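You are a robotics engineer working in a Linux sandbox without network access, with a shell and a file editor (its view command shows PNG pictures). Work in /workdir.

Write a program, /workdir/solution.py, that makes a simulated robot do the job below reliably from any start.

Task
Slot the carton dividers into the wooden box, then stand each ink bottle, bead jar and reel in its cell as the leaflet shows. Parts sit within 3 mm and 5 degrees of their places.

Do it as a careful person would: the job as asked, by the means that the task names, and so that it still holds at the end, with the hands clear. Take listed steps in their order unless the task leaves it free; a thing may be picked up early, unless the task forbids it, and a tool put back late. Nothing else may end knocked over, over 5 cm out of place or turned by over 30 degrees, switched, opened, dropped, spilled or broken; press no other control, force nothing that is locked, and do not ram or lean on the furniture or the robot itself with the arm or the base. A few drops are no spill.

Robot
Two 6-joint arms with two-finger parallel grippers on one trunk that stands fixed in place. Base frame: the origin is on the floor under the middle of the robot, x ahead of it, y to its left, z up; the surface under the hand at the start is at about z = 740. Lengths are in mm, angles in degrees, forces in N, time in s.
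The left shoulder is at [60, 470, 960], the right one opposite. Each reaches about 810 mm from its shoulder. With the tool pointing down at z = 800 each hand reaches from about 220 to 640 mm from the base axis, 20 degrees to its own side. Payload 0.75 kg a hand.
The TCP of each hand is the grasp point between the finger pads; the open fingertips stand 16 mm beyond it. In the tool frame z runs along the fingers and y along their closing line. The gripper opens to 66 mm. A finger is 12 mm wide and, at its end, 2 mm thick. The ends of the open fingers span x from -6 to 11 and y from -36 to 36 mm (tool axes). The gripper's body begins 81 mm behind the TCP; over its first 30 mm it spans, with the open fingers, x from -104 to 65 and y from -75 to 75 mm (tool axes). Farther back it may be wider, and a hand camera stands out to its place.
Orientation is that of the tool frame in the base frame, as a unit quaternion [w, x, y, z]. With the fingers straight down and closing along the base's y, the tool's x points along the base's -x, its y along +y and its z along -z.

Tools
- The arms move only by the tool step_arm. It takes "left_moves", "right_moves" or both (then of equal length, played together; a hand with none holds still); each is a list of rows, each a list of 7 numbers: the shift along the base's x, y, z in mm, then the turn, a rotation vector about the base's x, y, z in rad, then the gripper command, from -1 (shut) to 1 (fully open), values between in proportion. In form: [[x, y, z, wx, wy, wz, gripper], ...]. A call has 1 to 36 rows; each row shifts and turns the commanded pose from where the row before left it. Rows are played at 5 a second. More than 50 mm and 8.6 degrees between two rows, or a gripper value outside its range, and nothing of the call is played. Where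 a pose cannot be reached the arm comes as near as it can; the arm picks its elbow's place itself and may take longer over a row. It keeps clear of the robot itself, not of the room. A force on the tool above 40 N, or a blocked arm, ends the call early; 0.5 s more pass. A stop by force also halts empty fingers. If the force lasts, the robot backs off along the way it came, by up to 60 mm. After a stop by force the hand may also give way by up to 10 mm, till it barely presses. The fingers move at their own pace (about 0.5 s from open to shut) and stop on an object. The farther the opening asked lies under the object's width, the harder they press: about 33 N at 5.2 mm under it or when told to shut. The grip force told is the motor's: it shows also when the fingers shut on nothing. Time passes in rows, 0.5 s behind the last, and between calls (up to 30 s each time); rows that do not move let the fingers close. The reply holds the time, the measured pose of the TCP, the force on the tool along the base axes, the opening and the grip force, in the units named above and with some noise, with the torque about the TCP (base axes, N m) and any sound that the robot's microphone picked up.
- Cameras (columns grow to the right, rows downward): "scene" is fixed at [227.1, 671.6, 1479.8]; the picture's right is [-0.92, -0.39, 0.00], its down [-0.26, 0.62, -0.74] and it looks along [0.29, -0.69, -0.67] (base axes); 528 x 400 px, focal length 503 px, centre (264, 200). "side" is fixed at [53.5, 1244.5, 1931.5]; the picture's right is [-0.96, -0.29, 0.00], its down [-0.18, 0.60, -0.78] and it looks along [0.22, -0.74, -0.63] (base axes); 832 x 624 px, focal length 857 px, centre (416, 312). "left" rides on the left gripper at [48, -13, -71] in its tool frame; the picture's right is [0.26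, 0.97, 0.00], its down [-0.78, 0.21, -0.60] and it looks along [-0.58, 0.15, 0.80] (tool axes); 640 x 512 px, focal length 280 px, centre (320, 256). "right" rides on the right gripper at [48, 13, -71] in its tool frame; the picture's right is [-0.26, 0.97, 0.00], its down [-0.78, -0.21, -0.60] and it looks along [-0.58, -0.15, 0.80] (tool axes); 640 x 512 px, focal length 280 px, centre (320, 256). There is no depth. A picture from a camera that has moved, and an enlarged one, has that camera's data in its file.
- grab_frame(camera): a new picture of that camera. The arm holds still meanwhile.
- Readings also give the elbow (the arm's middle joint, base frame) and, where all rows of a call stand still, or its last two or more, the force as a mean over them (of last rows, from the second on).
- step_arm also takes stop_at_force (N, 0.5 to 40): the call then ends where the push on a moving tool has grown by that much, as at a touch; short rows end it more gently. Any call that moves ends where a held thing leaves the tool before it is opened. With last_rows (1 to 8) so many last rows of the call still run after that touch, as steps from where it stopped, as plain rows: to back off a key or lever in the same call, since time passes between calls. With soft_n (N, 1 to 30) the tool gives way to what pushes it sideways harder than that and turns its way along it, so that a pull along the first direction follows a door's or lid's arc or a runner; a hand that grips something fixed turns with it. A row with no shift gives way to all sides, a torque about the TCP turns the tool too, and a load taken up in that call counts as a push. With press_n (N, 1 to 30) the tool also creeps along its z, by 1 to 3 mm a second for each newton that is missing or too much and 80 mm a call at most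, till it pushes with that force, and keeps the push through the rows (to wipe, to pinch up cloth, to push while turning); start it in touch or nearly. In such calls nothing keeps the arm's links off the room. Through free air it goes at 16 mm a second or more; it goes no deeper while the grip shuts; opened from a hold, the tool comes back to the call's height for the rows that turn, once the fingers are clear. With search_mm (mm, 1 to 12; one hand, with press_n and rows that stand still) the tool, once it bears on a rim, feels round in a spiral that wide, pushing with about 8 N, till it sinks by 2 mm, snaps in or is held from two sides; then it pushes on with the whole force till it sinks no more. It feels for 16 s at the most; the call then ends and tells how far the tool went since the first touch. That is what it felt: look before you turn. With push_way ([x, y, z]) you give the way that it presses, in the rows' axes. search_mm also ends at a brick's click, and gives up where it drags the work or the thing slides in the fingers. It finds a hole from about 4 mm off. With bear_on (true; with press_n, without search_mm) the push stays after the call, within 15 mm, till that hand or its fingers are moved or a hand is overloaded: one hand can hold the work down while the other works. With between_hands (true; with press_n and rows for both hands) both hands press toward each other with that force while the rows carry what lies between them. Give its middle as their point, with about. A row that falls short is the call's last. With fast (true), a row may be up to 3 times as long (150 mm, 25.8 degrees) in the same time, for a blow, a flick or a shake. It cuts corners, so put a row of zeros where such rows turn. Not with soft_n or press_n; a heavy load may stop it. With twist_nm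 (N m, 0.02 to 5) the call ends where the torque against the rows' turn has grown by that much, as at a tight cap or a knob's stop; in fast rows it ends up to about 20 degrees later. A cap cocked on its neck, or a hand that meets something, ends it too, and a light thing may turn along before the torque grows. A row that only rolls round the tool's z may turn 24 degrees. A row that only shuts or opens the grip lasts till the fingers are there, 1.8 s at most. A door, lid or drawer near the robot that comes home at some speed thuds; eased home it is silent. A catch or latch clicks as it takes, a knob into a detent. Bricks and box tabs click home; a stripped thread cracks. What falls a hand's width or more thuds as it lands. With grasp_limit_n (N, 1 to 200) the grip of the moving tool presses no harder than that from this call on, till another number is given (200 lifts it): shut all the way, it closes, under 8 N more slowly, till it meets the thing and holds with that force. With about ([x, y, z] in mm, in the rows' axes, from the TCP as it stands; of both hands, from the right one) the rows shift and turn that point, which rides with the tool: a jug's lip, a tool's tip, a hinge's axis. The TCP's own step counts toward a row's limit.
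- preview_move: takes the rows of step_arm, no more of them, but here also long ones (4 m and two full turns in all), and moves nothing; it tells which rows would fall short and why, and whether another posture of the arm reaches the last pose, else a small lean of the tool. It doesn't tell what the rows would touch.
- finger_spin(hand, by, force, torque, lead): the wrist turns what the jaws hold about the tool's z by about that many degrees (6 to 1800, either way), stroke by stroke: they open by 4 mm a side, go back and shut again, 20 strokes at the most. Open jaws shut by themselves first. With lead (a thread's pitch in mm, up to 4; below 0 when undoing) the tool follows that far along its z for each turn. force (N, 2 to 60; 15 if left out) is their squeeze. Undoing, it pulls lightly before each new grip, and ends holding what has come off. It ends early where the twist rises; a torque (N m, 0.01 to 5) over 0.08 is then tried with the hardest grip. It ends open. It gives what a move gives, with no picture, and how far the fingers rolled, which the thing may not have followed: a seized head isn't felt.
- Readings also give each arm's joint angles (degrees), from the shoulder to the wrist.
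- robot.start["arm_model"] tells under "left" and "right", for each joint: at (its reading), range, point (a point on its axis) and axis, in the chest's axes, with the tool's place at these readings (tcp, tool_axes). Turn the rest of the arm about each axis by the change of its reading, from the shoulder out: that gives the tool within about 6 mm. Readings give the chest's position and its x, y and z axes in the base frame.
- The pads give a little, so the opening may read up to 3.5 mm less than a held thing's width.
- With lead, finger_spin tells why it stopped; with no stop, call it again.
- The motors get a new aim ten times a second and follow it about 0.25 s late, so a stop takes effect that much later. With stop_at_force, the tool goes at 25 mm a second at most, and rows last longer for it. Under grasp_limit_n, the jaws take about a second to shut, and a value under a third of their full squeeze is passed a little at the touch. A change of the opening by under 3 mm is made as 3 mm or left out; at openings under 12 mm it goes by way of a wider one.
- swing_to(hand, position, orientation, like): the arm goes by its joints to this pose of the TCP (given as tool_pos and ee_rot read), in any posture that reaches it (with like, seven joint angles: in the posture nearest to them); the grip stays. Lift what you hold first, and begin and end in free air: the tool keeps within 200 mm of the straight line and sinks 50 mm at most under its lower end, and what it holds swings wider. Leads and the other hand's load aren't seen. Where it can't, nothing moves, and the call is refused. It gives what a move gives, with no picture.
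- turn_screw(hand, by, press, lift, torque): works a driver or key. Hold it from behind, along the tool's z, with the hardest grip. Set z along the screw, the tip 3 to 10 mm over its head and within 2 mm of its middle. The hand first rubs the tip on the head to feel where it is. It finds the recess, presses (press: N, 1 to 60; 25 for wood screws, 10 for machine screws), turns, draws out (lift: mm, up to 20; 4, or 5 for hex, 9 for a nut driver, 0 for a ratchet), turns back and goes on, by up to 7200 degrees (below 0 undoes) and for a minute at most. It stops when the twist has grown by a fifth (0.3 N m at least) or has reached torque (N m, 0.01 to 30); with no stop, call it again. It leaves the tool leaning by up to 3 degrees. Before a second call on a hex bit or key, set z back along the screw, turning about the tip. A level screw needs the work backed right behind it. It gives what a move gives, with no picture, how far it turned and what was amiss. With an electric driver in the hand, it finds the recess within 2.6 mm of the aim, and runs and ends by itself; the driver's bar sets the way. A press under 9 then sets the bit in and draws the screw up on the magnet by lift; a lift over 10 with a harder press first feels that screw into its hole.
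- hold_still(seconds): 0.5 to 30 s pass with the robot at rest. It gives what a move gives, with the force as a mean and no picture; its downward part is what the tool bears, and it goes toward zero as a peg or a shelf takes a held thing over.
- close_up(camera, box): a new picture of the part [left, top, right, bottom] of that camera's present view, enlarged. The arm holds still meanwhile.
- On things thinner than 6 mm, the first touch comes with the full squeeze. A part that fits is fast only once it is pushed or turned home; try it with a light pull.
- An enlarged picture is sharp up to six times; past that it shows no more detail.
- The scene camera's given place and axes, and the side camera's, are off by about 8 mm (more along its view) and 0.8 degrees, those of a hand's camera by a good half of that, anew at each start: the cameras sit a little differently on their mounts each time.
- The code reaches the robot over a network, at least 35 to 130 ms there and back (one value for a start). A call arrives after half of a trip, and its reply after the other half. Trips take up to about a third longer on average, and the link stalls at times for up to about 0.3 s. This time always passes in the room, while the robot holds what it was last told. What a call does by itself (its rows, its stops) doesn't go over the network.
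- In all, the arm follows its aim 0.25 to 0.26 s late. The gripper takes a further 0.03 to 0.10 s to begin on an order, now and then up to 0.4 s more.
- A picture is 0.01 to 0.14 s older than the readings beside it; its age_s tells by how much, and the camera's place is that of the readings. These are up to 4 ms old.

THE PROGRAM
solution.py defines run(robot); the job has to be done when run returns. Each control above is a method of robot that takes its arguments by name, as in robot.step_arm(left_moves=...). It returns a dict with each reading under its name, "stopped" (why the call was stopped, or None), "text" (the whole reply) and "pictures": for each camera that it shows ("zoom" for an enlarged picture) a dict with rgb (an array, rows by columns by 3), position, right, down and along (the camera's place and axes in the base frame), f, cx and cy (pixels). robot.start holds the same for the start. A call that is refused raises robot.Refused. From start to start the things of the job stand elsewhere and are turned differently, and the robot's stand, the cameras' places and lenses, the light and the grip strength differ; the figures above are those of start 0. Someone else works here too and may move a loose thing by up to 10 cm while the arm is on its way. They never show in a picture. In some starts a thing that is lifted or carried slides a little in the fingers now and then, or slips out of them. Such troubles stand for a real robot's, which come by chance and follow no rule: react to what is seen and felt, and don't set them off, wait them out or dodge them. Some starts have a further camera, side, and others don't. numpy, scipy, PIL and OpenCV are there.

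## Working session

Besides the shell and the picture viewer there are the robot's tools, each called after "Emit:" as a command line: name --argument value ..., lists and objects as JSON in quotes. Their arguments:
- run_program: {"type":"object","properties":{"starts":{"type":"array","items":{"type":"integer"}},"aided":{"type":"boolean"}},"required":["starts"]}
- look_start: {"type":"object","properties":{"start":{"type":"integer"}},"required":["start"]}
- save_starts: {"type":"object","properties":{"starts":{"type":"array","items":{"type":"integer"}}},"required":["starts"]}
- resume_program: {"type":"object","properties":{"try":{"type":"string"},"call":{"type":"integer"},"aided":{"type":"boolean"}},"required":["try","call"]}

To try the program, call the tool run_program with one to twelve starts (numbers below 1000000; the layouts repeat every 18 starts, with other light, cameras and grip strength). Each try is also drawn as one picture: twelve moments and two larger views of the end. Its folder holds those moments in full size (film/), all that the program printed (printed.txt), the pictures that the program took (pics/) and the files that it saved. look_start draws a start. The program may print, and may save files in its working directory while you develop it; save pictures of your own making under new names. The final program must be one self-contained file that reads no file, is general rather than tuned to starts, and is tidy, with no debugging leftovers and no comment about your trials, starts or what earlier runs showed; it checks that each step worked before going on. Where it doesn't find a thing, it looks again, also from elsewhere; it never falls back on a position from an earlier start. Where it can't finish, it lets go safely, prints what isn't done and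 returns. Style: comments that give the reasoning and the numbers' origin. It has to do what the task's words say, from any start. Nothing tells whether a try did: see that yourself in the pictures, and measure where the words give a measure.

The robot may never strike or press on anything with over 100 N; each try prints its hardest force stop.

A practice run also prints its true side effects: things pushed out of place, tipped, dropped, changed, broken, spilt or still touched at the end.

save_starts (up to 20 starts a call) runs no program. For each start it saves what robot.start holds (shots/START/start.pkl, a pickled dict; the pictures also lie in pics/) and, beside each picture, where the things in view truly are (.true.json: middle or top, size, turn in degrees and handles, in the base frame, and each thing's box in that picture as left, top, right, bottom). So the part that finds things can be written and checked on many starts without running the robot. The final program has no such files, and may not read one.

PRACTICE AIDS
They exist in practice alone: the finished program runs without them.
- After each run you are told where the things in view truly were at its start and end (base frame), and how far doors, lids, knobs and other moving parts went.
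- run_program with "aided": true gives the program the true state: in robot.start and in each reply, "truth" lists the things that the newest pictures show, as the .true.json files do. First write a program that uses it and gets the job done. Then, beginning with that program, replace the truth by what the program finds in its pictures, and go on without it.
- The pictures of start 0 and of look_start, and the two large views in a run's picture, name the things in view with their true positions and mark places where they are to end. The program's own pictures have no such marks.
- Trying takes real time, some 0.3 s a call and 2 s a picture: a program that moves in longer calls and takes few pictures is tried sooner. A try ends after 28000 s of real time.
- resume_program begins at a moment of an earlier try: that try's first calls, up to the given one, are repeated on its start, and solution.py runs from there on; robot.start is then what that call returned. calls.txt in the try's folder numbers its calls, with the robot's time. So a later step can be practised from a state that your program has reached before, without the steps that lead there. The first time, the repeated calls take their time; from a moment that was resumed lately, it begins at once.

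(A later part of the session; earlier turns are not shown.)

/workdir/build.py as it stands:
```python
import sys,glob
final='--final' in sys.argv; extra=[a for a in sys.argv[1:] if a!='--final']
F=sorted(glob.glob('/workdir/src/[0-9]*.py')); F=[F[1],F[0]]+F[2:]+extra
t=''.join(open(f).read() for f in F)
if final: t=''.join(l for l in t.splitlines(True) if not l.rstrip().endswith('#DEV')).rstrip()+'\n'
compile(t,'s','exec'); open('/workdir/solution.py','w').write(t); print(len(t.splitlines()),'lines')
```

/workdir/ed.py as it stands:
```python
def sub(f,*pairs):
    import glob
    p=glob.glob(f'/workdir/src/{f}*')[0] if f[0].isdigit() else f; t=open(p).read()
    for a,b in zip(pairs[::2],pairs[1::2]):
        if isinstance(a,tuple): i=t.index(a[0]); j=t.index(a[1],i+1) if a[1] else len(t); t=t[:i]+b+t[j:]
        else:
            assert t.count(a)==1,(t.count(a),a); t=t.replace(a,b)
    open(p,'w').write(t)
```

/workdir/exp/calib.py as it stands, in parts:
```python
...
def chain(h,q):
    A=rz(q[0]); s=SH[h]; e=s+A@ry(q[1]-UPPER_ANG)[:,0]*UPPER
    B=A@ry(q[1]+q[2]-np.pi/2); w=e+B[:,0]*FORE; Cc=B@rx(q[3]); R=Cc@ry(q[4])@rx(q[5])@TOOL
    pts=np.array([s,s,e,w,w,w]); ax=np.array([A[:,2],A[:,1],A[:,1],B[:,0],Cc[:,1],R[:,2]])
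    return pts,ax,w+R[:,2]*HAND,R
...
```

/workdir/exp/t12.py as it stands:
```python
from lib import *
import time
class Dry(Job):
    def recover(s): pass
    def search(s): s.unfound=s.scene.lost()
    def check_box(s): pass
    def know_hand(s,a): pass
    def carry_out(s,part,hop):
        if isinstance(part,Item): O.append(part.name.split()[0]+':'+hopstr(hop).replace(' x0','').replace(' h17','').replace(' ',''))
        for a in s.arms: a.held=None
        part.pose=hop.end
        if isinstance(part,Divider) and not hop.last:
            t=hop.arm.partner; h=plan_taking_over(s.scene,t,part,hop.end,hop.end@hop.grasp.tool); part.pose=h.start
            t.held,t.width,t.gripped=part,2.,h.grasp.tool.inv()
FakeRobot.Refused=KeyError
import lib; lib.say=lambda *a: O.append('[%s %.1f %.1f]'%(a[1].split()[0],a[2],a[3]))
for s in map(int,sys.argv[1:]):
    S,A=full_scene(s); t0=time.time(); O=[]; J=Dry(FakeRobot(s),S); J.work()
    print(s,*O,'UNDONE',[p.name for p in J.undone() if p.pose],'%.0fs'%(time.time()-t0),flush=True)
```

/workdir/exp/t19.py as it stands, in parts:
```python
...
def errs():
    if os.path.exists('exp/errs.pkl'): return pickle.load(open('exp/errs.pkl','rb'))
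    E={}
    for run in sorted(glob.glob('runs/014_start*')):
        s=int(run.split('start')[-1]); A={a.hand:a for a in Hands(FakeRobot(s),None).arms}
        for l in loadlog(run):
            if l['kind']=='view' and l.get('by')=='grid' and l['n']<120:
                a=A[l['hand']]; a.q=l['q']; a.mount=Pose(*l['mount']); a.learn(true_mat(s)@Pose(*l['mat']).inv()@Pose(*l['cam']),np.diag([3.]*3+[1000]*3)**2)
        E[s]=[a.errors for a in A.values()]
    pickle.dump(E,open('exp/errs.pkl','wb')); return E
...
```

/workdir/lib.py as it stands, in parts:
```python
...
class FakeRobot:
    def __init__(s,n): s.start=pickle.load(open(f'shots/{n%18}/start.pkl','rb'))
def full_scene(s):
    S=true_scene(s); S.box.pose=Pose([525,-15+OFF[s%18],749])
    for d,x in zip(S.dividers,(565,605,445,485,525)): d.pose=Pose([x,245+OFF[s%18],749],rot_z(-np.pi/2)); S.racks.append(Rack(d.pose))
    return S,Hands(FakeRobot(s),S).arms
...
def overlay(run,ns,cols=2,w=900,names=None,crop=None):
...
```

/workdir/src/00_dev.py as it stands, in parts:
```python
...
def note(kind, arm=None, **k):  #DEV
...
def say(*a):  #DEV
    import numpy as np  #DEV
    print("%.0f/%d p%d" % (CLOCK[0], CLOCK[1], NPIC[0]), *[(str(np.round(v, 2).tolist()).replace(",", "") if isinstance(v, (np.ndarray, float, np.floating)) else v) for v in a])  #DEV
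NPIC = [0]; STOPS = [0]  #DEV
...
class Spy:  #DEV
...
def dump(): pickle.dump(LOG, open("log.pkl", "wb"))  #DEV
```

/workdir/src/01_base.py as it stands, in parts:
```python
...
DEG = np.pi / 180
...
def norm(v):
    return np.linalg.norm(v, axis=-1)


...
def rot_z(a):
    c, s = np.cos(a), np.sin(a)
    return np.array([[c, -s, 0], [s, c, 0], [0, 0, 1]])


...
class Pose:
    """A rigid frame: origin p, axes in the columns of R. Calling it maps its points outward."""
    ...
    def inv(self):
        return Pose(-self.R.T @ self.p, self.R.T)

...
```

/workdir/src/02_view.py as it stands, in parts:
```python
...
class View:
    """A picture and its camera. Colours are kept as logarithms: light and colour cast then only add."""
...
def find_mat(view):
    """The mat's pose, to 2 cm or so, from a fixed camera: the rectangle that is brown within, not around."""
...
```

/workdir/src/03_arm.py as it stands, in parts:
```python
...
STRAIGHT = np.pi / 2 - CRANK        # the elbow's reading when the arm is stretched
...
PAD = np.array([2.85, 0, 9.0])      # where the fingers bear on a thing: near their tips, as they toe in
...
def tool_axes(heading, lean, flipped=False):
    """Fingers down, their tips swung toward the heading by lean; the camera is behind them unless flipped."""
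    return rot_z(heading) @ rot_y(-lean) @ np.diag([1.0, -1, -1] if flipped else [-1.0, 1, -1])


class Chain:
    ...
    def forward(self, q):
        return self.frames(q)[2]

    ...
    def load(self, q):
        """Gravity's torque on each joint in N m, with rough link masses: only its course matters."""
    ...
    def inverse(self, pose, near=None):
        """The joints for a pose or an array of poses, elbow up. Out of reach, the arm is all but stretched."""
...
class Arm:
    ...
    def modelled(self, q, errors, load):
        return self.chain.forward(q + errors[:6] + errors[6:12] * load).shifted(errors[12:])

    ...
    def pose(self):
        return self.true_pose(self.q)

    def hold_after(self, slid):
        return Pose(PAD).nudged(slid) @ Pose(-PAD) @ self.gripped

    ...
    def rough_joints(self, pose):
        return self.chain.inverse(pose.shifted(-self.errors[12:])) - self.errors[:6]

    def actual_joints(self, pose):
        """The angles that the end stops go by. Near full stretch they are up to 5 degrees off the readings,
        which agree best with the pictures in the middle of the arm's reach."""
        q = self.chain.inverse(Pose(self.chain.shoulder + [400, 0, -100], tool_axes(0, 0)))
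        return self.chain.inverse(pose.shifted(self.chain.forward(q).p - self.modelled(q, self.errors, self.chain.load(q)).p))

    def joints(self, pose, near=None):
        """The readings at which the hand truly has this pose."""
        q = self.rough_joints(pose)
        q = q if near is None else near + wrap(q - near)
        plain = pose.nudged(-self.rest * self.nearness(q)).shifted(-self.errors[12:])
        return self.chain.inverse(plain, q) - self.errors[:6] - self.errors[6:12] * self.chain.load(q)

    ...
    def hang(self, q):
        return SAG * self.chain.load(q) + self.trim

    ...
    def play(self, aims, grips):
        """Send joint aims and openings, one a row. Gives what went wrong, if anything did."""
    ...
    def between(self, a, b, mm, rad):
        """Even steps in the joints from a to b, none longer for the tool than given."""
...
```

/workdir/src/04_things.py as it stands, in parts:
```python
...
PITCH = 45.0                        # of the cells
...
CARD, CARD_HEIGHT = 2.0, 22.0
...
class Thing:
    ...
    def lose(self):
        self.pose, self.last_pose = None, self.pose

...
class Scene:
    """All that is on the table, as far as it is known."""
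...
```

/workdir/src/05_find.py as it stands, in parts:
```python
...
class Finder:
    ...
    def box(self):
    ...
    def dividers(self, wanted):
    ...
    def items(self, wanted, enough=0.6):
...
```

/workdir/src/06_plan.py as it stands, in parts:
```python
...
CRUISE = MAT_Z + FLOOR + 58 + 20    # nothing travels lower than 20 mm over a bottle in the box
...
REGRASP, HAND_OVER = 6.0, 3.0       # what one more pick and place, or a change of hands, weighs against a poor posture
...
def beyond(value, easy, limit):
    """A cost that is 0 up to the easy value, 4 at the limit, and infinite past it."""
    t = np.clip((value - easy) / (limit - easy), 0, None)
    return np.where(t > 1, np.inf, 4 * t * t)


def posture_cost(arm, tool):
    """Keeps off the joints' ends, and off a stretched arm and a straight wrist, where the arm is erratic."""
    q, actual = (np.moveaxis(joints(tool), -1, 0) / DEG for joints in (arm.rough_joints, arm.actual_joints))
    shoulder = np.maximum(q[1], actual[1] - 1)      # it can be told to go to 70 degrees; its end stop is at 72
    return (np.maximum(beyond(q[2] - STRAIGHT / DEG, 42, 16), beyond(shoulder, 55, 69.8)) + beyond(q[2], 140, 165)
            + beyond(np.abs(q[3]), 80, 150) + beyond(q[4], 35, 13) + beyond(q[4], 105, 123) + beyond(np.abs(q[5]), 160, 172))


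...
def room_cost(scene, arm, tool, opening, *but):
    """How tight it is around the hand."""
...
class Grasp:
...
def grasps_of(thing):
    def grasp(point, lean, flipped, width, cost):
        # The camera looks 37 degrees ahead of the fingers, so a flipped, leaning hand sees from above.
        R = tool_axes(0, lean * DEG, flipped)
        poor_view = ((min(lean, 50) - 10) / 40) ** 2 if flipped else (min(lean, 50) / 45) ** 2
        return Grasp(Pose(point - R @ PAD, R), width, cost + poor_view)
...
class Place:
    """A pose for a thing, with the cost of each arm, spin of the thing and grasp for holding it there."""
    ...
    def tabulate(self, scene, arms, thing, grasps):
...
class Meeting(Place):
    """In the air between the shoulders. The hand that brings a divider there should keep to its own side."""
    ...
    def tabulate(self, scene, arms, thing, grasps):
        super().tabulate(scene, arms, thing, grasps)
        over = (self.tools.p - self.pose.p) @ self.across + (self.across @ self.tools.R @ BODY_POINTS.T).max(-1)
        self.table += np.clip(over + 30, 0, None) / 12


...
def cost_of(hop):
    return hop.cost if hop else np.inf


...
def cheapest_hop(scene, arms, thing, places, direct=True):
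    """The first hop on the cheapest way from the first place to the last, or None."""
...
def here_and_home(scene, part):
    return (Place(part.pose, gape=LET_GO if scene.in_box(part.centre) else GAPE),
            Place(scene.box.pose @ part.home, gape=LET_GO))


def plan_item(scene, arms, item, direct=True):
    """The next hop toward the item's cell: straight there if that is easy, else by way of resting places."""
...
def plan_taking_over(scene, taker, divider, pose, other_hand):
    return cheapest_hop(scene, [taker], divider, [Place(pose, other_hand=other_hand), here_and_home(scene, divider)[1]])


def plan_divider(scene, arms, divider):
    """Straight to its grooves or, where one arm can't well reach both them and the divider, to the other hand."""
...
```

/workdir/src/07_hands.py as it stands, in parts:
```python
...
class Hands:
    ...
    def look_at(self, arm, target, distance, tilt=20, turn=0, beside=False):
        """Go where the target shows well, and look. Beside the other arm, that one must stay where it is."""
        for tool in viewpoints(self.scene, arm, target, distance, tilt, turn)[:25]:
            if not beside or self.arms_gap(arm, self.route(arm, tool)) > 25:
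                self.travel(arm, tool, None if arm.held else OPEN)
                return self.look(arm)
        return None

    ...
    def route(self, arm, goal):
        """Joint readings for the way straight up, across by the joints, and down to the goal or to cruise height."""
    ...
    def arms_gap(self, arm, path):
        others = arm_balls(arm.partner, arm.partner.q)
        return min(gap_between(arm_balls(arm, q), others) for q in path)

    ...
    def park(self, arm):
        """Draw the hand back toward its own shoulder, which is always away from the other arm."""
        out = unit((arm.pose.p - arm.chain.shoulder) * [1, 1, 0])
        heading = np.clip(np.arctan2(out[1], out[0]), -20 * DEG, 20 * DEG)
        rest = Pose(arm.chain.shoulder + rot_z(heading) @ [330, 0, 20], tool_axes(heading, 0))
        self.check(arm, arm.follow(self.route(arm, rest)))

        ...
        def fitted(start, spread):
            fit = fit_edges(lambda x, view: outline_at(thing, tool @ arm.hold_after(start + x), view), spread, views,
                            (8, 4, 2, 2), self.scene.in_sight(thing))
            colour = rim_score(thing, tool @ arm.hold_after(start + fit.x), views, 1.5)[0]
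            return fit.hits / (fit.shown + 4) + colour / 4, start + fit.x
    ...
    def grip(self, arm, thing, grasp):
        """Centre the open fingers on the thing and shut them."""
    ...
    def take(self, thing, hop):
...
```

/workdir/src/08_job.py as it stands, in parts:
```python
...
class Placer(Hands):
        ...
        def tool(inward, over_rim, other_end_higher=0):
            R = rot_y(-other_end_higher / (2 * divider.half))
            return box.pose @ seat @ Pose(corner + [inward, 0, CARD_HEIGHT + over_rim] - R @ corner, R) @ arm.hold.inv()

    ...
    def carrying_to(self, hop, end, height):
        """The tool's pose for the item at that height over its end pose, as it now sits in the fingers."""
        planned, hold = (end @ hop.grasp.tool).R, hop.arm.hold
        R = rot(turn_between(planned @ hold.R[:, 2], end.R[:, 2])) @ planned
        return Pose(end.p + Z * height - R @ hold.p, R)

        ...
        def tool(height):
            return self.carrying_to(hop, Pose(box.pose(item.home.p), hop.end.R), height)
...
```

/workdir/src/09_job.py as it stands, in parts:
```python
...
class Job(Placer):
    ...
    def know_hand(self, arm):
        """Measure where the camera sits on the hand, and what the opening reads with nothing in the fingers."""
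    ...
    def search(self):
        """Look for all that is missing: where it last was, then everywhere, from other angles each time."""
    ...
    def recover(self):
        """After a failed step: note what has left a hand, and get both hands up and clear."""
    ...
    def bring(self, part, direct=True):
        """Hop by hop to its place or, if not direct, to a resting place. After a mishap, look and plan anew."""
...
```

```bash
cd /workdir; cat /tmp/a.txt /tmp/b.txt | grep "^0\|^7\|^8\|^9\|^12"; ./py - <<'E'
from lib import *
np.set_printoptions(precision=1,suppress=True,linewidth=220)
E=pickle.load(open('exp/errs.pkl','rb'))
for k in E:
    S,A=full_scene(14)
    for a,x in zip(A,E[k]): a.errors=x
    o=[]
    for a in A:
        q=a.chain.inverse(Pose(a.chain.shoulder+[400,0,-100],tool_axes(0,0))); o+=[a.modelled(q,a.errors,a.chain.load(q)).p-a.chain.forward(q).p, a.errors[:6]/DEG]
    print(k,*o)
S,A=full_scene(14)
for a,x in zip(A,E[49]): a.errors=x
for d in S.dividers: d.pose=S.box.pose@d.home
it=S.items[5]; print(it.name,it.pose.p,[(t.name,t.centre) for t in S.items if norm(t.centre-it.centre)<110])
G=grasps_of(it); P=Place(it.pose); P.tabulate(S,A,it,G)
for ai,a in enumerate(A):
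  for gi,g in enumerate(G):
    lean=np.arccos(-g.tool.R[2,2])/DEG
    if abs(g.tool(PAD)[2]-43)<.1 and lean>45:
        q=a.rough_joints(Pose(P.tools.p[:,gi],P.tools.R[:,gi])); s=q[:,2].argmax()
        for ds in (0,): t=P.tool((s+ds)%60,gi); print(a.hand,round(lean),ds,a.rough_joints(t)/DEG,a.actual_joints(t)/DEG,posture_cost(a,t),room_cost(S,a,t,48,it))
E
```

```text
39 [ 0.3  0.3 -0.2] [ 0.2 -0.2 -0.4 -0.7 -1.1  0.2] [-1.7  0.1 -1.7] [ 0.1  0.1 -0.1 -1.  -0.9 -3.8]
40 [ 0.1 -0.3  0. ] [ 0.3 -0.2 -0.1 -1.3  0.6  2.2] [ 0.4 -0.4  0.3] [ 0.2 -0.3 -0.4 -0.1  0.3 -0.6]
42 [ 0.3 -0.4 -0.5] [-0.8 -0.1 -0.7  2.8  0.5  3.1] [-0.4 -0.7 -0.5] [-0.3  0.  -0.1  1.1  2.1 -3. ]
46 [-1.6  0.2 -0.6] [-0.9 -0.2 -0.7  4.   2.4 -4.4] [-0.7  0.2 -0.5] [ 0.1 -0.2 -0.3 -0.4  0.8  1. ]
49 [0.3 0.4 0.3] [ 0.7 -0.4 -0.  -2.6 -2.3  1.5] [-0.3  0.2  0.1] [-0.1 -0.3 -0.1  0.5  1.3  1.3]
50 [-0.5  0.4 -0.9] [-0.6 -0.2 -0.2  1.7  1.6  0.9] [ 0.6 -0.2  0.1] [-0.5 -0.3  0.3  2.1  0.4 -7.2]
54 [ 0.5 -0.2 -0.2] [-0.6  0.3 -0.9  1.7 -1.7  2.6] [-0.7 -0.1  0.6] [-1.  -0.5  0.4  3.3  2.2  3.1]
55 [-0.1  0.2  0.2] [-0.4 -0.4  0.2  1.2 -0.8 -0.8] [-0.5 -1.1  0.2] [-1.1  0.1 -0.1  3.9  0.7  1. ]
teal jar [669.   30.  748.5] [('teal jar', array([669.,  30., 772.])), ('orange jar', array([644.,  91., 772.]))]
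left 46 0 [-44.1  76.9  19.3  40.4  56.1 -59.4] [-43.7  76.8  19.3  38.   53.8 -58.4] inf 0.0036578477470454833
left 49 0 [-36.3  77.7  19.5   2.1  36.4  -0.8] [-35.9  71.6  31.4  -0.2  27.9   0.3] inf 0.09245793618520799
left 52 0 [-36.3  73.3  30.1   1.9  27.2  -0.6] [-35.9  69.4  37.6  -0.3  21.    0.4] inf 0.7214150446894207
left 55 0 [-36.3  71.2  36.1   1.6  20.3  -0.3] [-35.9  68.1  42.2  -0.5  14.8   0.5] inf 1.9437977355836114
left 58 0 [-36.3  70.   40.5   1.   14.2   0.3] [-35.9  67.2  45.7  -0.8   9.    0.8] inf 3.984402453022291
left 61 0 [-36.3  69.3  43.8  -0.5   8.6   1.8] [-35.9  66.8  48.6  -2.    3.6   2.1] inf inf
left 64 0 [-36.3  69.   46.4 -17.3   3.3  18.7] [ -35.9   66.7   50.9 -175.3    1.6  175.3] inf inf
right 46 0 [ 47.7  76.8  19.4 -40.1  55.2  60.5] [ 47.3  76.6  19.3 -39.5  56.2  61.6] inf 0.0036578477470454833
right 49 0 [ 48.2  77.5  19.4 -43.8  53.6  63.3] [ 47.8  77.3  19.3 -43.3  54.6  64.5] inf 0.29447307775951964
right 52 0 [ 48.6  78.2  19.4 -47.7  52.2  66.4] [ 48.2  78.   19.3 -47.2  53.2  67.5] inf 1.337720643925381
right 55 0 [ 49.   79.   19.4 -51.9  51.   69.6] [ 48.6  78.8  19.3 -51.3  51.9  70.7] inf 2.97923218153982
right 58 0 [ 49.4  79.8  19.4 -56.1  49.9  72.9] [ 49.   79.6  19.3 -55.7  50.9  74.1] inf 4.8503363027491755
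right 61 0 [ 49.8  80.6  19.4 -60.6  49.1  76.5] [ 49.4  80.4  19.3 -60.1  50.   77.7] inf inf
right 64 0 [ 38.9  81.2  21.1  11.   13.1 -13.8] [ 38.5  81.9  19.3  11.9  15.2 -13.1] inf inf
```

```bash
cd /workdir; ./py - <<'E'
from ed import sub
sub('06',('    shoulder = np.maximum(q[1], actual[1] - 1)','def plate_cost'),'''    shoulder = np.maximum(q[1], actual[1])      # it can be sent to 70 degrees and sags on; its end stop is at 72
    return (np.maximum(beyond(q[2] - STRAIGHT / DEG, 42, 16), 1.1 * beyond(shoulder, 55, 70.8)) + beyond(q[2], 140, 165)
            + beyond(np.abs(q[3]), 80, 150) + 1.5 * beyond(q[4], 35, 8) + beyond(q[4], 105, 123)
            + beyond(np.abs(q[5]), 160, 172))


''')
E
sed -i "s#glob.glob('runs/014_start\*')#glob.glob('runs/01[45]_start*')#" exp/t19.py; rm exp/errs.pkl; ./py exp/t19.py; cat > exp/t20.py <<'E'
from lib import *
E=pickle.load(open('exp/errs.pkl','rb')); M=np.array([-1,1,1,-1,1,-1, 1,1,1,1,1,1, 1,-1,1.])
EE=list(E.values())+[[e[1]*M,e[0]*M] for e in E.values()]
for s,c in ((14,'teal'),(13,'teal'),(6,'brown'),(2,'brown'),(10,'purple'),(6,'green'),(11,'green')):
    S,A=full_scene(s); it=[t for t in S.items if t.colour==c][0]; o=[]
    for d in S.dividers: d.pose=S.box.pose@d.home
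    if c=='green': S.items[10].pose=None
    for e in EE:
        for a,x in zip(A,e): a.errors=x
        o.append(cost_of(cheapest_hop(S,A,it,[Place(it.pose),Place(it.pose)]))/2)
    print(s,c,np.sort(o).round(1)[[0,20,30,34,35,36,37,38,39]],flush=True)
E
./py exp/t20.py
```

```text
14 teal [ 6.9  7.5  8.9  9.   9.2  9.3 11.8 11.9 11.9]
13 teal [4.9 5.4 5.8 5.9 5.9 6.  6.  6.3 6.5]
6 brown [6.  6.6 7.4 7.8 7.9 8.1 9.6 9.7 9.7]
2 brown [5.6 6.2 6.5 7.1 7.1 7.3 7.6 7.7 7.7]
10 purple [5.  5.4 5.8 6.  6.5 6.6 6.6 6.7 6.7]
6 green [5.2 5.5 5.8 5.9 6.1 6.1 6.1 6.2 6.2]
11 green [5.4 5.6 5.9 6.1 6.3 6.4 6.6 6.7 6.7]
```

```bash
cd /workdir; ./py - <<'E'
from lib import *
overlay('runs/015_start78',[59,60],2,640,['short'])
import re
for run in sorted(glob.glob('runs/01[45]_start*')):
    for line in open(run+'/printed.txt'):
        m=re.search(r'hold (\w+ \w+) ([\d.]+) ([\d.]+) \[(.*?)\] \[(.*?)\]',line)
        if m and (float(m.group(2))!=float(m.group(3)) or float(m.group(3))<0.6): print(run[-2:],line.strip()[:130])
E
```

```text
39 120/64 p26   hold long divider 0.66 0.93 [0.96 0.04 -0.28] [1.02 0.19 -0.38] opening 1.2
39 602/419 p169   hold green bottle 0.72 0.86 [0.54 0.3 0.65] [1.83 -1.92 1.17] opening 19.6
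39 973/680 p262   hold grey reel 0.67 1.17 [1.95 0.08 -0.07] [0.36 0.4 -0.11] opening 28.5
39 1045/741 p286   hold black reel 0.72 0.9 [2.08 0.4 -0.49] [0.27 0.09 -0.08] opening 28.3
40 384/288 p119   hold yellow bottle 0.66 0.74 [1.39 1.53 -2.48] [-0.07 0.95 -0.1] opening 19.6
40 966/752 p287   hold blue bottle 0.68 0.77 [2.05 0.33 -2.24] [0.21 -0.15 0.1] opening 19.5
42 393/280 p118   hold yellow bottle 0.73 0.8 [1.53 1.72 -2.48] [-1.9 0.55 -1.35] opening 19.5
46 405/276 p120   hold green bottle 0.72 0.79 [0.15 -0.37 0.42] [0.77 0.19 0.85] opening 19.4
46 509/349 p136   hold red bottle 0.78 0.86 [-3.43 0.15 0.01] [-0.5 1.48 -0.33] opening 19.6
46 1199/816 p271   hold purple jar 0.59 0.89 [3.69 0.35 -0.41] [0.03 -0.35 -0.06] opening 32.1
46 1236/834 p278   hold purple jar 0.72 0.9 [2.28 -0.24 -0.87] [-0.66 -1.13 0.08] opening 32.5
50 438/323 p130   hold red bottle 0.72 0.79 [-0.9 -0.22 1.22] [1.36 -0.43 0.39] opening 19.4
50 441/325 p131   hold red bottle 0.79 0.91 [0.88 0.22 -1.17] [1.02 -1.88 0.31] opening 19.4
50 581/431 p170   hold purple jar 0.8 1.01 [1.17 -0.06 -1.5] [-0.17 -0.42 0.1] opening 32.5
50 665/489 p194   hold orange jar 0.77 0.85 [-0.08 -0.43 -1.13] [-1.89 -0.07 1.61] opening 32.2
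50 981/695 p268   hold teal jar 0.6 0.97 [2.17 -0.08 3.26] [3.32 -1.06 -0.72] opening 32.3
54 428/304 p128   hold yellow bottle 0.73 0.83 [0.8 1.42 -1.98] [-0.54 0.92 -0.39] opening 19.5
54 706/507 p203   hold orange jar 0.54 0.99 [2.76 -0.03 -1.06] [-0.06 0.49 0.06] opening 32.2
55 200/144 p63   hold short divider 0.57 0.99 [4.15 0.26 -3.73] [0.91 0.43 -0.05] opening 1.2
55 470/340 p141   hold red bottle 0.71 0.85 [0.34 -0.02 -2.28] [-0.59 2.53 -0.2] opening 19.7
55 616/430 p169   hold teal jar 0.6 0.89 [2.13 0.43 -0.43] [-0.49 0.52 0.44] opening 32.2
55 918/645 p244   hold white reel 0.7 1.14 [-2.32 0.03 -4.39] [-0.36 -0.54 0.31] opening 30.0
59 487/357 p148   hold green bottle 0.76 0.84 [0.28 -0.42 -0.32] [0.65 -0.26 0.51] opening 19.6
59 773/560 p214   hold orange jar 0.76 0.85 [-0.1 -0.54 -1.95] [-1.85 -0.03 -0.19] opening 32.4
59 814/588 p225   hold brown reel 0.63 1.1 [1.96 -0.06 -0.0] [-0.16 0.63 -0.07] opening 28.4
59 850/617 p236   hold grey reel 0.46 1.13 [2.52 0.02 0.29] [-0.15 0.7 0.05] opening 28.4
61 134/71 p27   hold long divider 0.64 1.04 [0.44 0.06 -6.79] [1.09 -2.78 0.29] opening 1.1
61 194/121 p50   hold long divider 0.56 0.87 [0.25 -0.0 0.14] [0.18 -3.45 -0.07] opening 0.8
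61 825/549 p225   hold pink jar 0.55 0.85 [2.3 0.26 -2.65] [0.22 0.02 -0.18] opening 31.9
62 565/395 p162   hold teal jar 0.72 1.01 [1.8 -0.0 -0.69] [0.56 0.5 -0.41] opening 32.4
62 682/489 p197   hold orange jar 0.63 0.89 [1.19 -0.08 3.18] [0.51 -0.73 -0.1] opening 32.4
62 789/567 p224   hold grey reel 0.72 1.15 [1.47 -0.11 -0.19] [0.32 0.55 -0.06] opening 28.8
62 876/642 p251   hold black reel 0.68 0.97 [-1.52 -0.39 -1.97] [-0.15 -0.78 0.06] opening 28.6
62 879/646 p253   hold black reel 0.71 1.06 [0.69 -0.08 -0.89] [-0.05 -0.45 0.02] opening 28.6
63 489/336 p140   hold yellow bottle 0.79 1.02 [-0.7 -0.17 0.09] [-0.45 -0.47 -0.33] opening 19.8
63 531/365 p151   hold green bottle 0.71 0.8 [-0.03 0.02 -0.46] [0.52 -1.23 0.35] opening 19.8
63 612/421 p171   hold blue bottle 0.75 0.82 [-1.0 -0.57 2.9] [0.15 -0.92 0.08] opening 19.8
63 898/639 p253   hold white reel 0.71 1.11 [2.0 -0.1 -0.38] [0.24 0.72 -0.21] opening 30.4
65 647/469 p187   hold blue bottle 0.79 0.86 [-0.73 -0.0 -0.94] [3.11 -0.06 0.91] opening 19.8
65 692/505 p201   hold teal jar 0.79 0.98 [-0.31 0.07 -0.15] [-1.38 -0.43 -0.49] opening 32.4
66 566/420 p171   hold blue bottle 0.69 0.76 [0.75 0.26 -0.37] [1.75 -2.89 1.02] opening 19.4
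66 606/449 p180   hold teal jar 0.71 0.88 [0.73 0.34 -1.75] [0.02 0.2 -0.02] opening 32.6
66 647/479 p194   hold purple jar 0.78 0.99 [1.41 -0.16 -0.85] [-0.44 0.38 0.16] opening 32.6
69 218/147 p62   hold short divider 0.63 0.96 [-0.84 -0.04 -0.06] [0.28 -2.79 0.74] opening 1.0
69 415/313 p136   hold green bottle 0.76 0.84 [1.0 -0.22 -0.36] [1.45 -1.32 0.97] opening 19.6
69 676/523 p217   hold brown reel 0.75 0.83 [0.31 -0.15 -0.99] [0.03 -1.04 -0.02] opening 28.6
71 491/352 p158   hold green bottle 0.78 0.91 [1.12 0.51 -2.72] [0.75 -0.26 0.47] opening 19.4
71 561/409 p180   hold blue bottle 0.76 0.84 [0.62 -0.8 -0.31] [-0.11 -1.63 -0.05] opening 19.4
71 598/432 p187   hold teal jar 0.72 0.95 [1.71 -0.18 -0.31] [0.03 0.15 -0.02] opening 32.3
74 690/445 p175   hold teal jar 0.68 1.0 [-3.44 -0.48 2.79] [2.21 2.46 2.05] opening 32.4
74 740/480 p188   hold purple jar 0.43 1.05 [-3.27 0.29 -2.14] [0.09 -1.34 -0.04] opening 32.4
78 229/145 p60   hold short divider 0.64 0.74 [-11.01 -0.32 -2.76] [-0.41 7.03 0.04] opening 1.2
78 251/157 p63   hold short divider 0.43 1.11 [11.91 -0.07 -2.62] [0.5 -7.23 0.33] opening 0.9
82 553/357 p149   hold red bottle 0.39 0.89 [-4.25 0.05 8.23] [-0.14 4.94 -0.07] opening 19.2
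82 756/523 p209   hold orange jar 0.67 0.9 [2.17 -0.14 -0.17] [-1.66 0.01 0.75] opening 32.4
85 921/666 p265   hold white reel 0.77 0.98 [-0.07 0.19 2.04] [-1.15 0.55 -0.25] opening 28.6
```

View /workdir/pics/m.png

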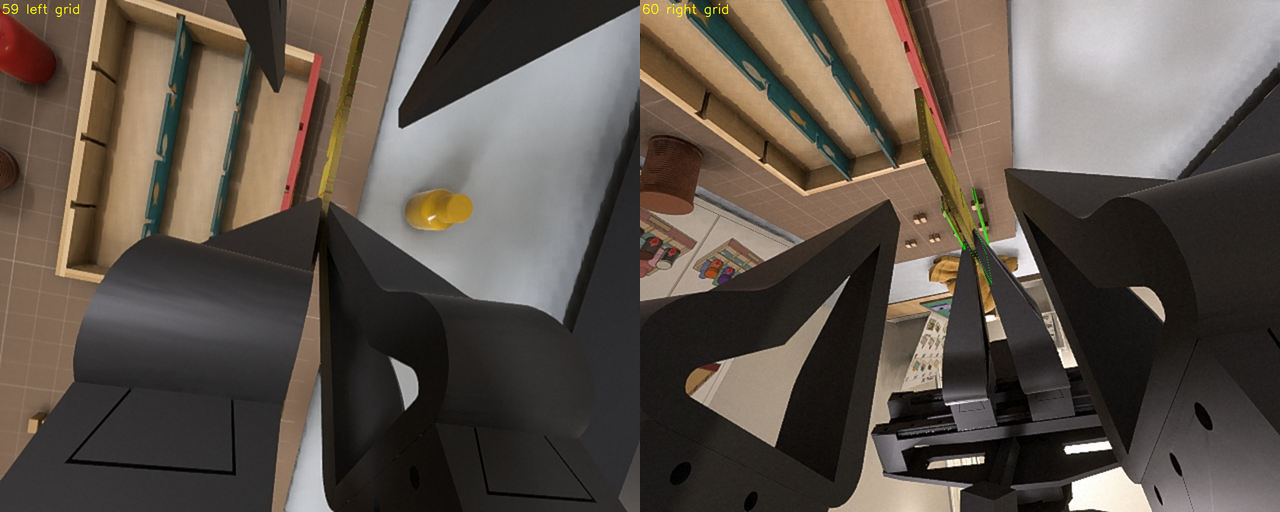

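```bash
cd /workdir; ./py - <<'E'
from ed import sub
sub('07','''            for _, guess in sorted(guesses, key=lambda g: -g[0])[:4]:
                other = fitted(guess, 2 * thing.PLAY)
                best = other if other[0] > best[0] + 0.06 else best
''','''            others = [fitted(guess, 2 * thing.PLAY) for _, guess in sorted(guesses, key=lambda g: -g[0])[:4]]
            # Seen edge on, many poses look alike: the farther one is from the last, the better it has to fit.
            stayed = arm.hold_after(best[1])(thing.hull)
            best = max([best] + others, key=lambda found: found[0] - np.interp(
                norm(arm.hold_after(found[1])(thing.hull) - stayed).max(), [0, 1, 14], [0, 0.06, 0.25]))
''')
sub('06','''    def __init__(self, scene, arm):
        super().__init__(Pose([scene.mat.p[0] - 100, arm.errors[13], CRUISE + 45], rot_z(np.pi / 2)))
''','''    def __init__(self, scene, arm, cost=0.0):
        super().__init__(Pose([scene.mat.p[0] - 100, arm.errors[13], CRUISE + 45], rot_z(np.pi / 2)), cost)
''',('def plan_taking_over','def plan_divider'),'''def plan_taking_over(scene, taker, divider, pose, other_hand):
    """To slot it in or, if this arm can't, to hand it back for a better grip."""
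    here, home = Place(pose, other_hand=other_hand), here_and_home(scene, divider)[1]
    return (cheapest_hop(scene, [taker], divider, [here, home])
            or cheapest_hop(scene, [taker], divider, [here, Meeting(scene, taker, 4 * REGRASP)]))


''')
E
cat > exp/t21.py <<'E'
from lib import *
for s in (6,2,16):
  for di in (0,2,4):
    S,A=full_scene(s); d=S.dividers[di]
    for e in S.dividers[:di]: e.pose=S.box.pose@e.home
    bad=[]; n=0
    for a in A:
        for x in np.arange(-d.half+6,d.half-5,11):
            for lean in (-10,15,35,55):
                for fl in (False,True):
                    for b in A: b.held=None
                    R=tool_axes(0,lean*DEG,fl); g=Pose([x,0,17]-R@PAD,R); a.held,a.width,a.gripped=d,2.,g.inv(); d.pose=Pose([500,0,900]); n+=1
                    if not plan_divider(S,A,d): bad.append('%s%d%s:%d'%(a.hand[0],lean,'f'*fl,x))
    print(s,di,n,len(bad),*bad[:30],flush=True)
E
./py exp/t21.py
cat > exp/drop.py <<'E'


def run(robot):
    robot = Spy(robot)
    job = Job(robot, Scene(find_mat(View(robot.start["pictures"]["scene"]))[0])); scene = job.scene
    rng = np.random.default_rng(int(abs(robot.start["left_tool_pos"][0]) * 10))
    try:
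        for arm in job.arms: job.know_hand(arm)
        for divider in scene.dividers: job.bring(divider)
        done = 0
        for i in rng.permutation(11):
            item = scene.items[i]; hop = item.pose and plan_item(scene, job.arms, item)
            if not hop or not hop.last or hop.cost > 3 or done >= 4: continue
            try:
                arm = hop.arm; job.take(item, hop)
                goal = job.carrying_to(hop, Pose(scene.box.pose(item.home.p), hop.end.R), 0)
                path = job.route(arm, goal)
                if job.arms_gap(arm, path + [arm.joints(goal)]) < 25: job.park(arm.partner)
                aims = []
                for q in path: aims += arm.between(aims[-1] if aims else arm.aim_q, q - arm.hang(q), 48, 8.3 * DEG)
                k = max(0, len(aims) - int(rng.integers(0, 4))); aims += aims[-1:] * 4
                arm.play(aims, [0] * k + [arm.width + 8] * (len(aims) - k))
                arm.held = None; item.lose(); done += 1; say("dropped", item.name, len(aims) - 4 - k)
                for a in job.arms:
                    for tilt, turn in ((12, 0), (35, -30)):
                        job.look_at(a, scene.box.pose([0, 0, 40]), 250, tilt, turn); note("truth", name=item.name, truth=robot.truth, n=NPIC[0])
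                    job.park(a)
            except Failed as f: print(f); job.recover()
    except Abort: print("ABORTED")
    finally: dump()
    print(" " * 3000)
E
python3 build.py exp/drop.py
```

```text
6 0 256 98 l-10:-85 l-10f:-85 l-10:-74 l-10f:-74 l-10:-63 l-10f:-63 l-10:-52 l-10f:-52 l-10:-41 l-10f:-41 l-10:-30 l-10f:-30 l-10:-19 l-10f:-19 l-10:-8 l-10f:-8 l-10:2 l-10f:2 l15:2 l-10:13 l-10f:13 l15:13 l15f:13 l15:24 l15f:24 l15:35 l15f:35 l15:46 l15f:46 l35:46
6 2 192 81 l-10:-63 l-10f:-63 l-10:-52 l-10f:-52 l-10:-41 l-10f:-41 l-10:-30 l-10f:-30 l-10:-19 l-10f:-19 l-10:-8 l-10f:-8 l-10:3 l-10f:3 l15:3 l-10:14 l-10f:14 l15:14 l15f:14 l15:25 l15f:25 l35:25 l35f:25 l55:25 l55f:25 l15:36 l15f:36 l35:36 l35f:36 l55:36
6 4 192 84 l-10:-63 l-10f:-63 l-10:-52 l-10f:-52 l-10:-41 l-10f:-41 l-10:-30 l-10f:-30 l-10:-19 l-10f:-19 l-10:-8 l-10f:-8 l-10:3 l-10f:3 l15:3 l-10:14 l-10f:14 l15:14 l15f:14 l15:25 l15f:25 l35:25 l35f:25 l55:25 l55f:25 l15:36 l15f:36 l35:36 l35f:36 l55:36
2 0 256 85 l-10:-85 l-10f:-85 l-10:-74 l-10f:-74 l-10:-63 l-10f:-63 l-10:-52 l-10f:-52 l-10:-41 l-10f:-41 l-10:-30 l-10f:-30 l-10:-19 l-10f:-19 l-10:-8 l-10f:-8 l-10:2 l-10f:2 l15:13 l15:24 l15f:24 l15:35 l15f:35 l15:46 l15f:46 l15:57 l15f:57 l55f:57 l15:68 l15f:68
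2 2 192 84 l-10:-63 l-10f:-63 l-10:-52 l-10f:-52 l-10:-41 l-10f:-41 l-10:-30 l-10f:-30 l-10:-19 l-10f:-19 l-10:-8 l-10f:-8 l-10:3 l-10f:3 l15:3 l-10:14 l-10f:14 l15:14 l15f:14 l15:25 l15f:25 l35:25 l35f:25 l55:25 l55f:25 l15:36 l15f:36 l35:36 l35f:36 l55:36
2 4 192 71 l-10:-63 l-10f:-63 l-10:-30 l-10f:-30 l-10:-19 l-10f:-19 l-10:14 l-10f:14 l15:14 l15f:14 l15:25 l15f:25 l35:25 l35f:25 l55:25 l55f:25 l15f:36 l35:36 l35f:36 l55:36 l55f:36 l55:47 l55f:47 l15:58 l35:58 l35f:58 l55:58 l55f:58 r-10:-63 r-10f:-63
16 0 256 66 l-10:-85 l-10f:-85 l-10:-74 l-10f:-74 l-10:-63 l-10f:-63 l-10:-52 l-10f:-52 l-10:-41 l-10f:-41 l-10:-30 l-10f:-30 l-10:-19 l-10f:-19 l-10:-8 l-10f:-8 l-10:2 l-10f:2 l15:2 l-10:13 l-10f:13 l15:13 l15f:13 l15:24 l15f:24 l15:35 l15f:35 l15:46 l15f:46 l35:46
16 2 192 71 l-10:-63 l-10f:-63 l-10:-52 l-10f:-52 l-10:-41 l-10f:-41 l-10:-30 l-10f:-30 l-10:-19 l-10f:-19 l-10:-8 l-10f:-8 l-10:3 l-10f:3 l15:3 l-10:14 l-10f:14 l15:14 l15f:14 l15:25 l15f:25 l35:25 l35f:25 l55:25 l55f:25 l15:36 l15f:36 l35:36 l35f:36 l55:36
16 4 192 79 l-10:-63 l-10f:-63 l-10:-52 l-10f:-52 l-10:-41 l-10f:-41 l-10:-30 l-10f:-30 l-10:-19 l-10f:-19 l-10:-8 l-10f:-8 l-10:3 l-10f:3 l15:3 l-10:14 l-10f:14 l15:14 l15f:14 l15:25 l15f:25 l35:25 l35f:25 l55:25 l55f:25 l15:36 l15f:36 l35:36 l35f:36 l55:36
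2199 lines
```

```bash
cd /workdir; ./py - <<'E'
from ed import sub
sub('06',('''        return [grasp([x, 0, CARD_HEIGHT - 5]''','''    top, body = 2'''),'''        # The very end, from the side, is the last resort for taking it over.
        return ([grasp([x, 0, CARD_HEIGHT - 5], lean, flipped, CARD, (x / 50) ** 2)
                 for x in np.r_[thing.slots[0] - 19, thing.slots[:-1] + PITCH / 2, thing.slots[-1] + 19]
                 for lean in range(0, 46, 5) for flipped in (False, True)]
                + [grasp([8 - thing.half, 0, CARD_HEIGHT / 2], lean, False, CARD, 2 * REGRASP) for lean in (45, 55, 65)])
''')
E
sed -i 's/np.arange(-d.half+6,d.half-5,11)/np.arange(-d.half+6,30,9)/; s/(-10,15,35,55)/(5,15,30,45)/; s/for s in (6,2,16)/for s in (6,2)/' exp/t21.py; ./py exp/t21.py | cut -c1-260; python3 build.py exp/drop.py
```

```text
6 0 208 42 l5:-40 l5:-31 l5f:-31 l5:-22 l5f:-22 l5:-13 l5f:-13 l5:-4 l5f:-4 l5:4 l5f:4 l15:4 l15f:4 l5:13 l5f:13 l15:13 l15f:13 l5:22 l5f:22 l15:22 l15f:22 r5:-40 r5:-31 r5f:-31 r5:-22 r5f:-22 r5:-13 r5f:-13 r5:-4 r5f:-4
6 2 176 40 l5:-36 l5:-27 l5f:-27 l5:-18 l5f:-18 l5:-9 l5f:-9 l5:0 l5f:0 l15:0 l5:9 l5f:9 l15:9 l15f:9 l5:18 l5f:18 l15:18 l15f:18 l5:27 l5f:27 l15:27 l15f:27 r5:-27 r5f:-27 r5:-18 r5f:-18 r5:-9 r5f:-9 r5:0 r5f:0
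6 4 176 44 l5:-36 l5:-27 l5f:-27 l5:-18 l5f:-18 l5:-9 l5f:-9 l5:0 l5f:0 l15:0 l5:9 l5f:9 l15:9 l15f:9 l5:18 l5f:18 l15:18 l15f:18 l5:27 l5f:27 l15:27 l15f:27 r5:-36 r5:-27 r5f:-27 r5:-18 r5f:-18 r5:-9 r5f:-9 r5:0
2 0 208 36 l5:-22 l5f:-22 l5:-13 l5f:-13 l5:-4 l5f:-4 l5:4 l5f:4 l5:13 l5f:13 l15:13 l5:22 l5f:22 l15:22 l15f:22 r5:-40 r5:-31 r5f:-31 r5:-22 r5f:-22 r5:-13 r5f:-13 r5:-4 r5f:-4 r5:4 r5f:4 r15:4 r15f:4 r5:13 r5f:13
2 2 176 44 l5:-36 l5:-27 l5f:-27 l5:-18 l5f:-18 l5:-9 l5f:-9 l5:0 l5f:0 l15:0 l5:9 l5f:9 l15:9 l15f:9 l5:18 l5f:18 l15:18 l15f:18 l5:27 l5f:27 l15:27 l15f:27 r5:-36 r5:-27 r5f:-27 r5:-18 r5f:-18 r5:-9 r5f:-9 r5:0
2 4 176 34 l5:-27 l5f:-27 l5:-18 l5f:-18 l5:18 l5f:18 l15:18 l15f:18 l5:27 l5f:27 l15:27 l15f:27 r5:-36 r5:-27 r5f:-27 r5:-18 r5f:-18 r5:-9 r5f:-9 r5:0 r5f:0 r15:0 r5:9 r5f:9 r15:9 r15f:9 r5:18 r5f:18 r15:18 r15f:18
2201 lines
```

```bash
cd /workdir; ls; ls src exp runs 2>/dev/null; wc -l src/*
```

```text
build.py
dev.py
ed.py
exp
keep
lib.py
mont.py
pics
pr.sh
py
runs
shots
solution.py
src
start0
survey.py
exp:
calib.py
col.pkl
collect.py
drop.py
errs.pkl
fing.py
first.py
geo.py
grid.py
ident.py
ident_a.py
letgo.pkl
ov.py
prev.py
prev2.py
sag.py
stop.py
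surv.py
t1.py
t10.py
t11.py
t12.py
t13.py
t14.py
t15.py
t16.py
t17.py
t18.py
t19.py
t2.py
t20.py
t21.py
t3.py
t4.py
t5.py
t6.py
t7.py
t8.py
t9.py
tri.py

runs:
002_start1
003_start0
004_start0
005_start0
005_start13
005_start16
005_start17
005_start2
005_start3
006_start17
007_start0
007_start18
008_start17
008_start19
008_start20
008_start21
008_start22
008_start24
008_start29
008_start31
008_start32
008_start34
009_start0
009_start36
010_start0
011_start0
011_start1
011_start16
011_start2
012_start0
013_start0
014_start39
014_start40
014_start42
014_start46
014_start49
014_start50
014_start54
014_start55
015_start59
015_start61
015_start62
015_start63
015_start65
015_start66
015_start69
015_start71
015_start74
015_start78
015_start82
015_start85

src:
00_dev.py
01_base.py
02_view.py
03_arm.py
04_things.py
05_find.py
06_plan.py
07_hands.py
08_job.py
09_job.py
kin0.py
    32 src/00_dev.py
   103 src/01_base.py
   286 src/02_view.py
   361 src/03_arm.py
   256 src/04_things.py
   222 src/05_find.py
   262 src/06_plan.py
   278 src/07_hands.py
   174 src/08_job.py
   196 src/09_job.py
    62 src/kin0.py
  2232 total
```

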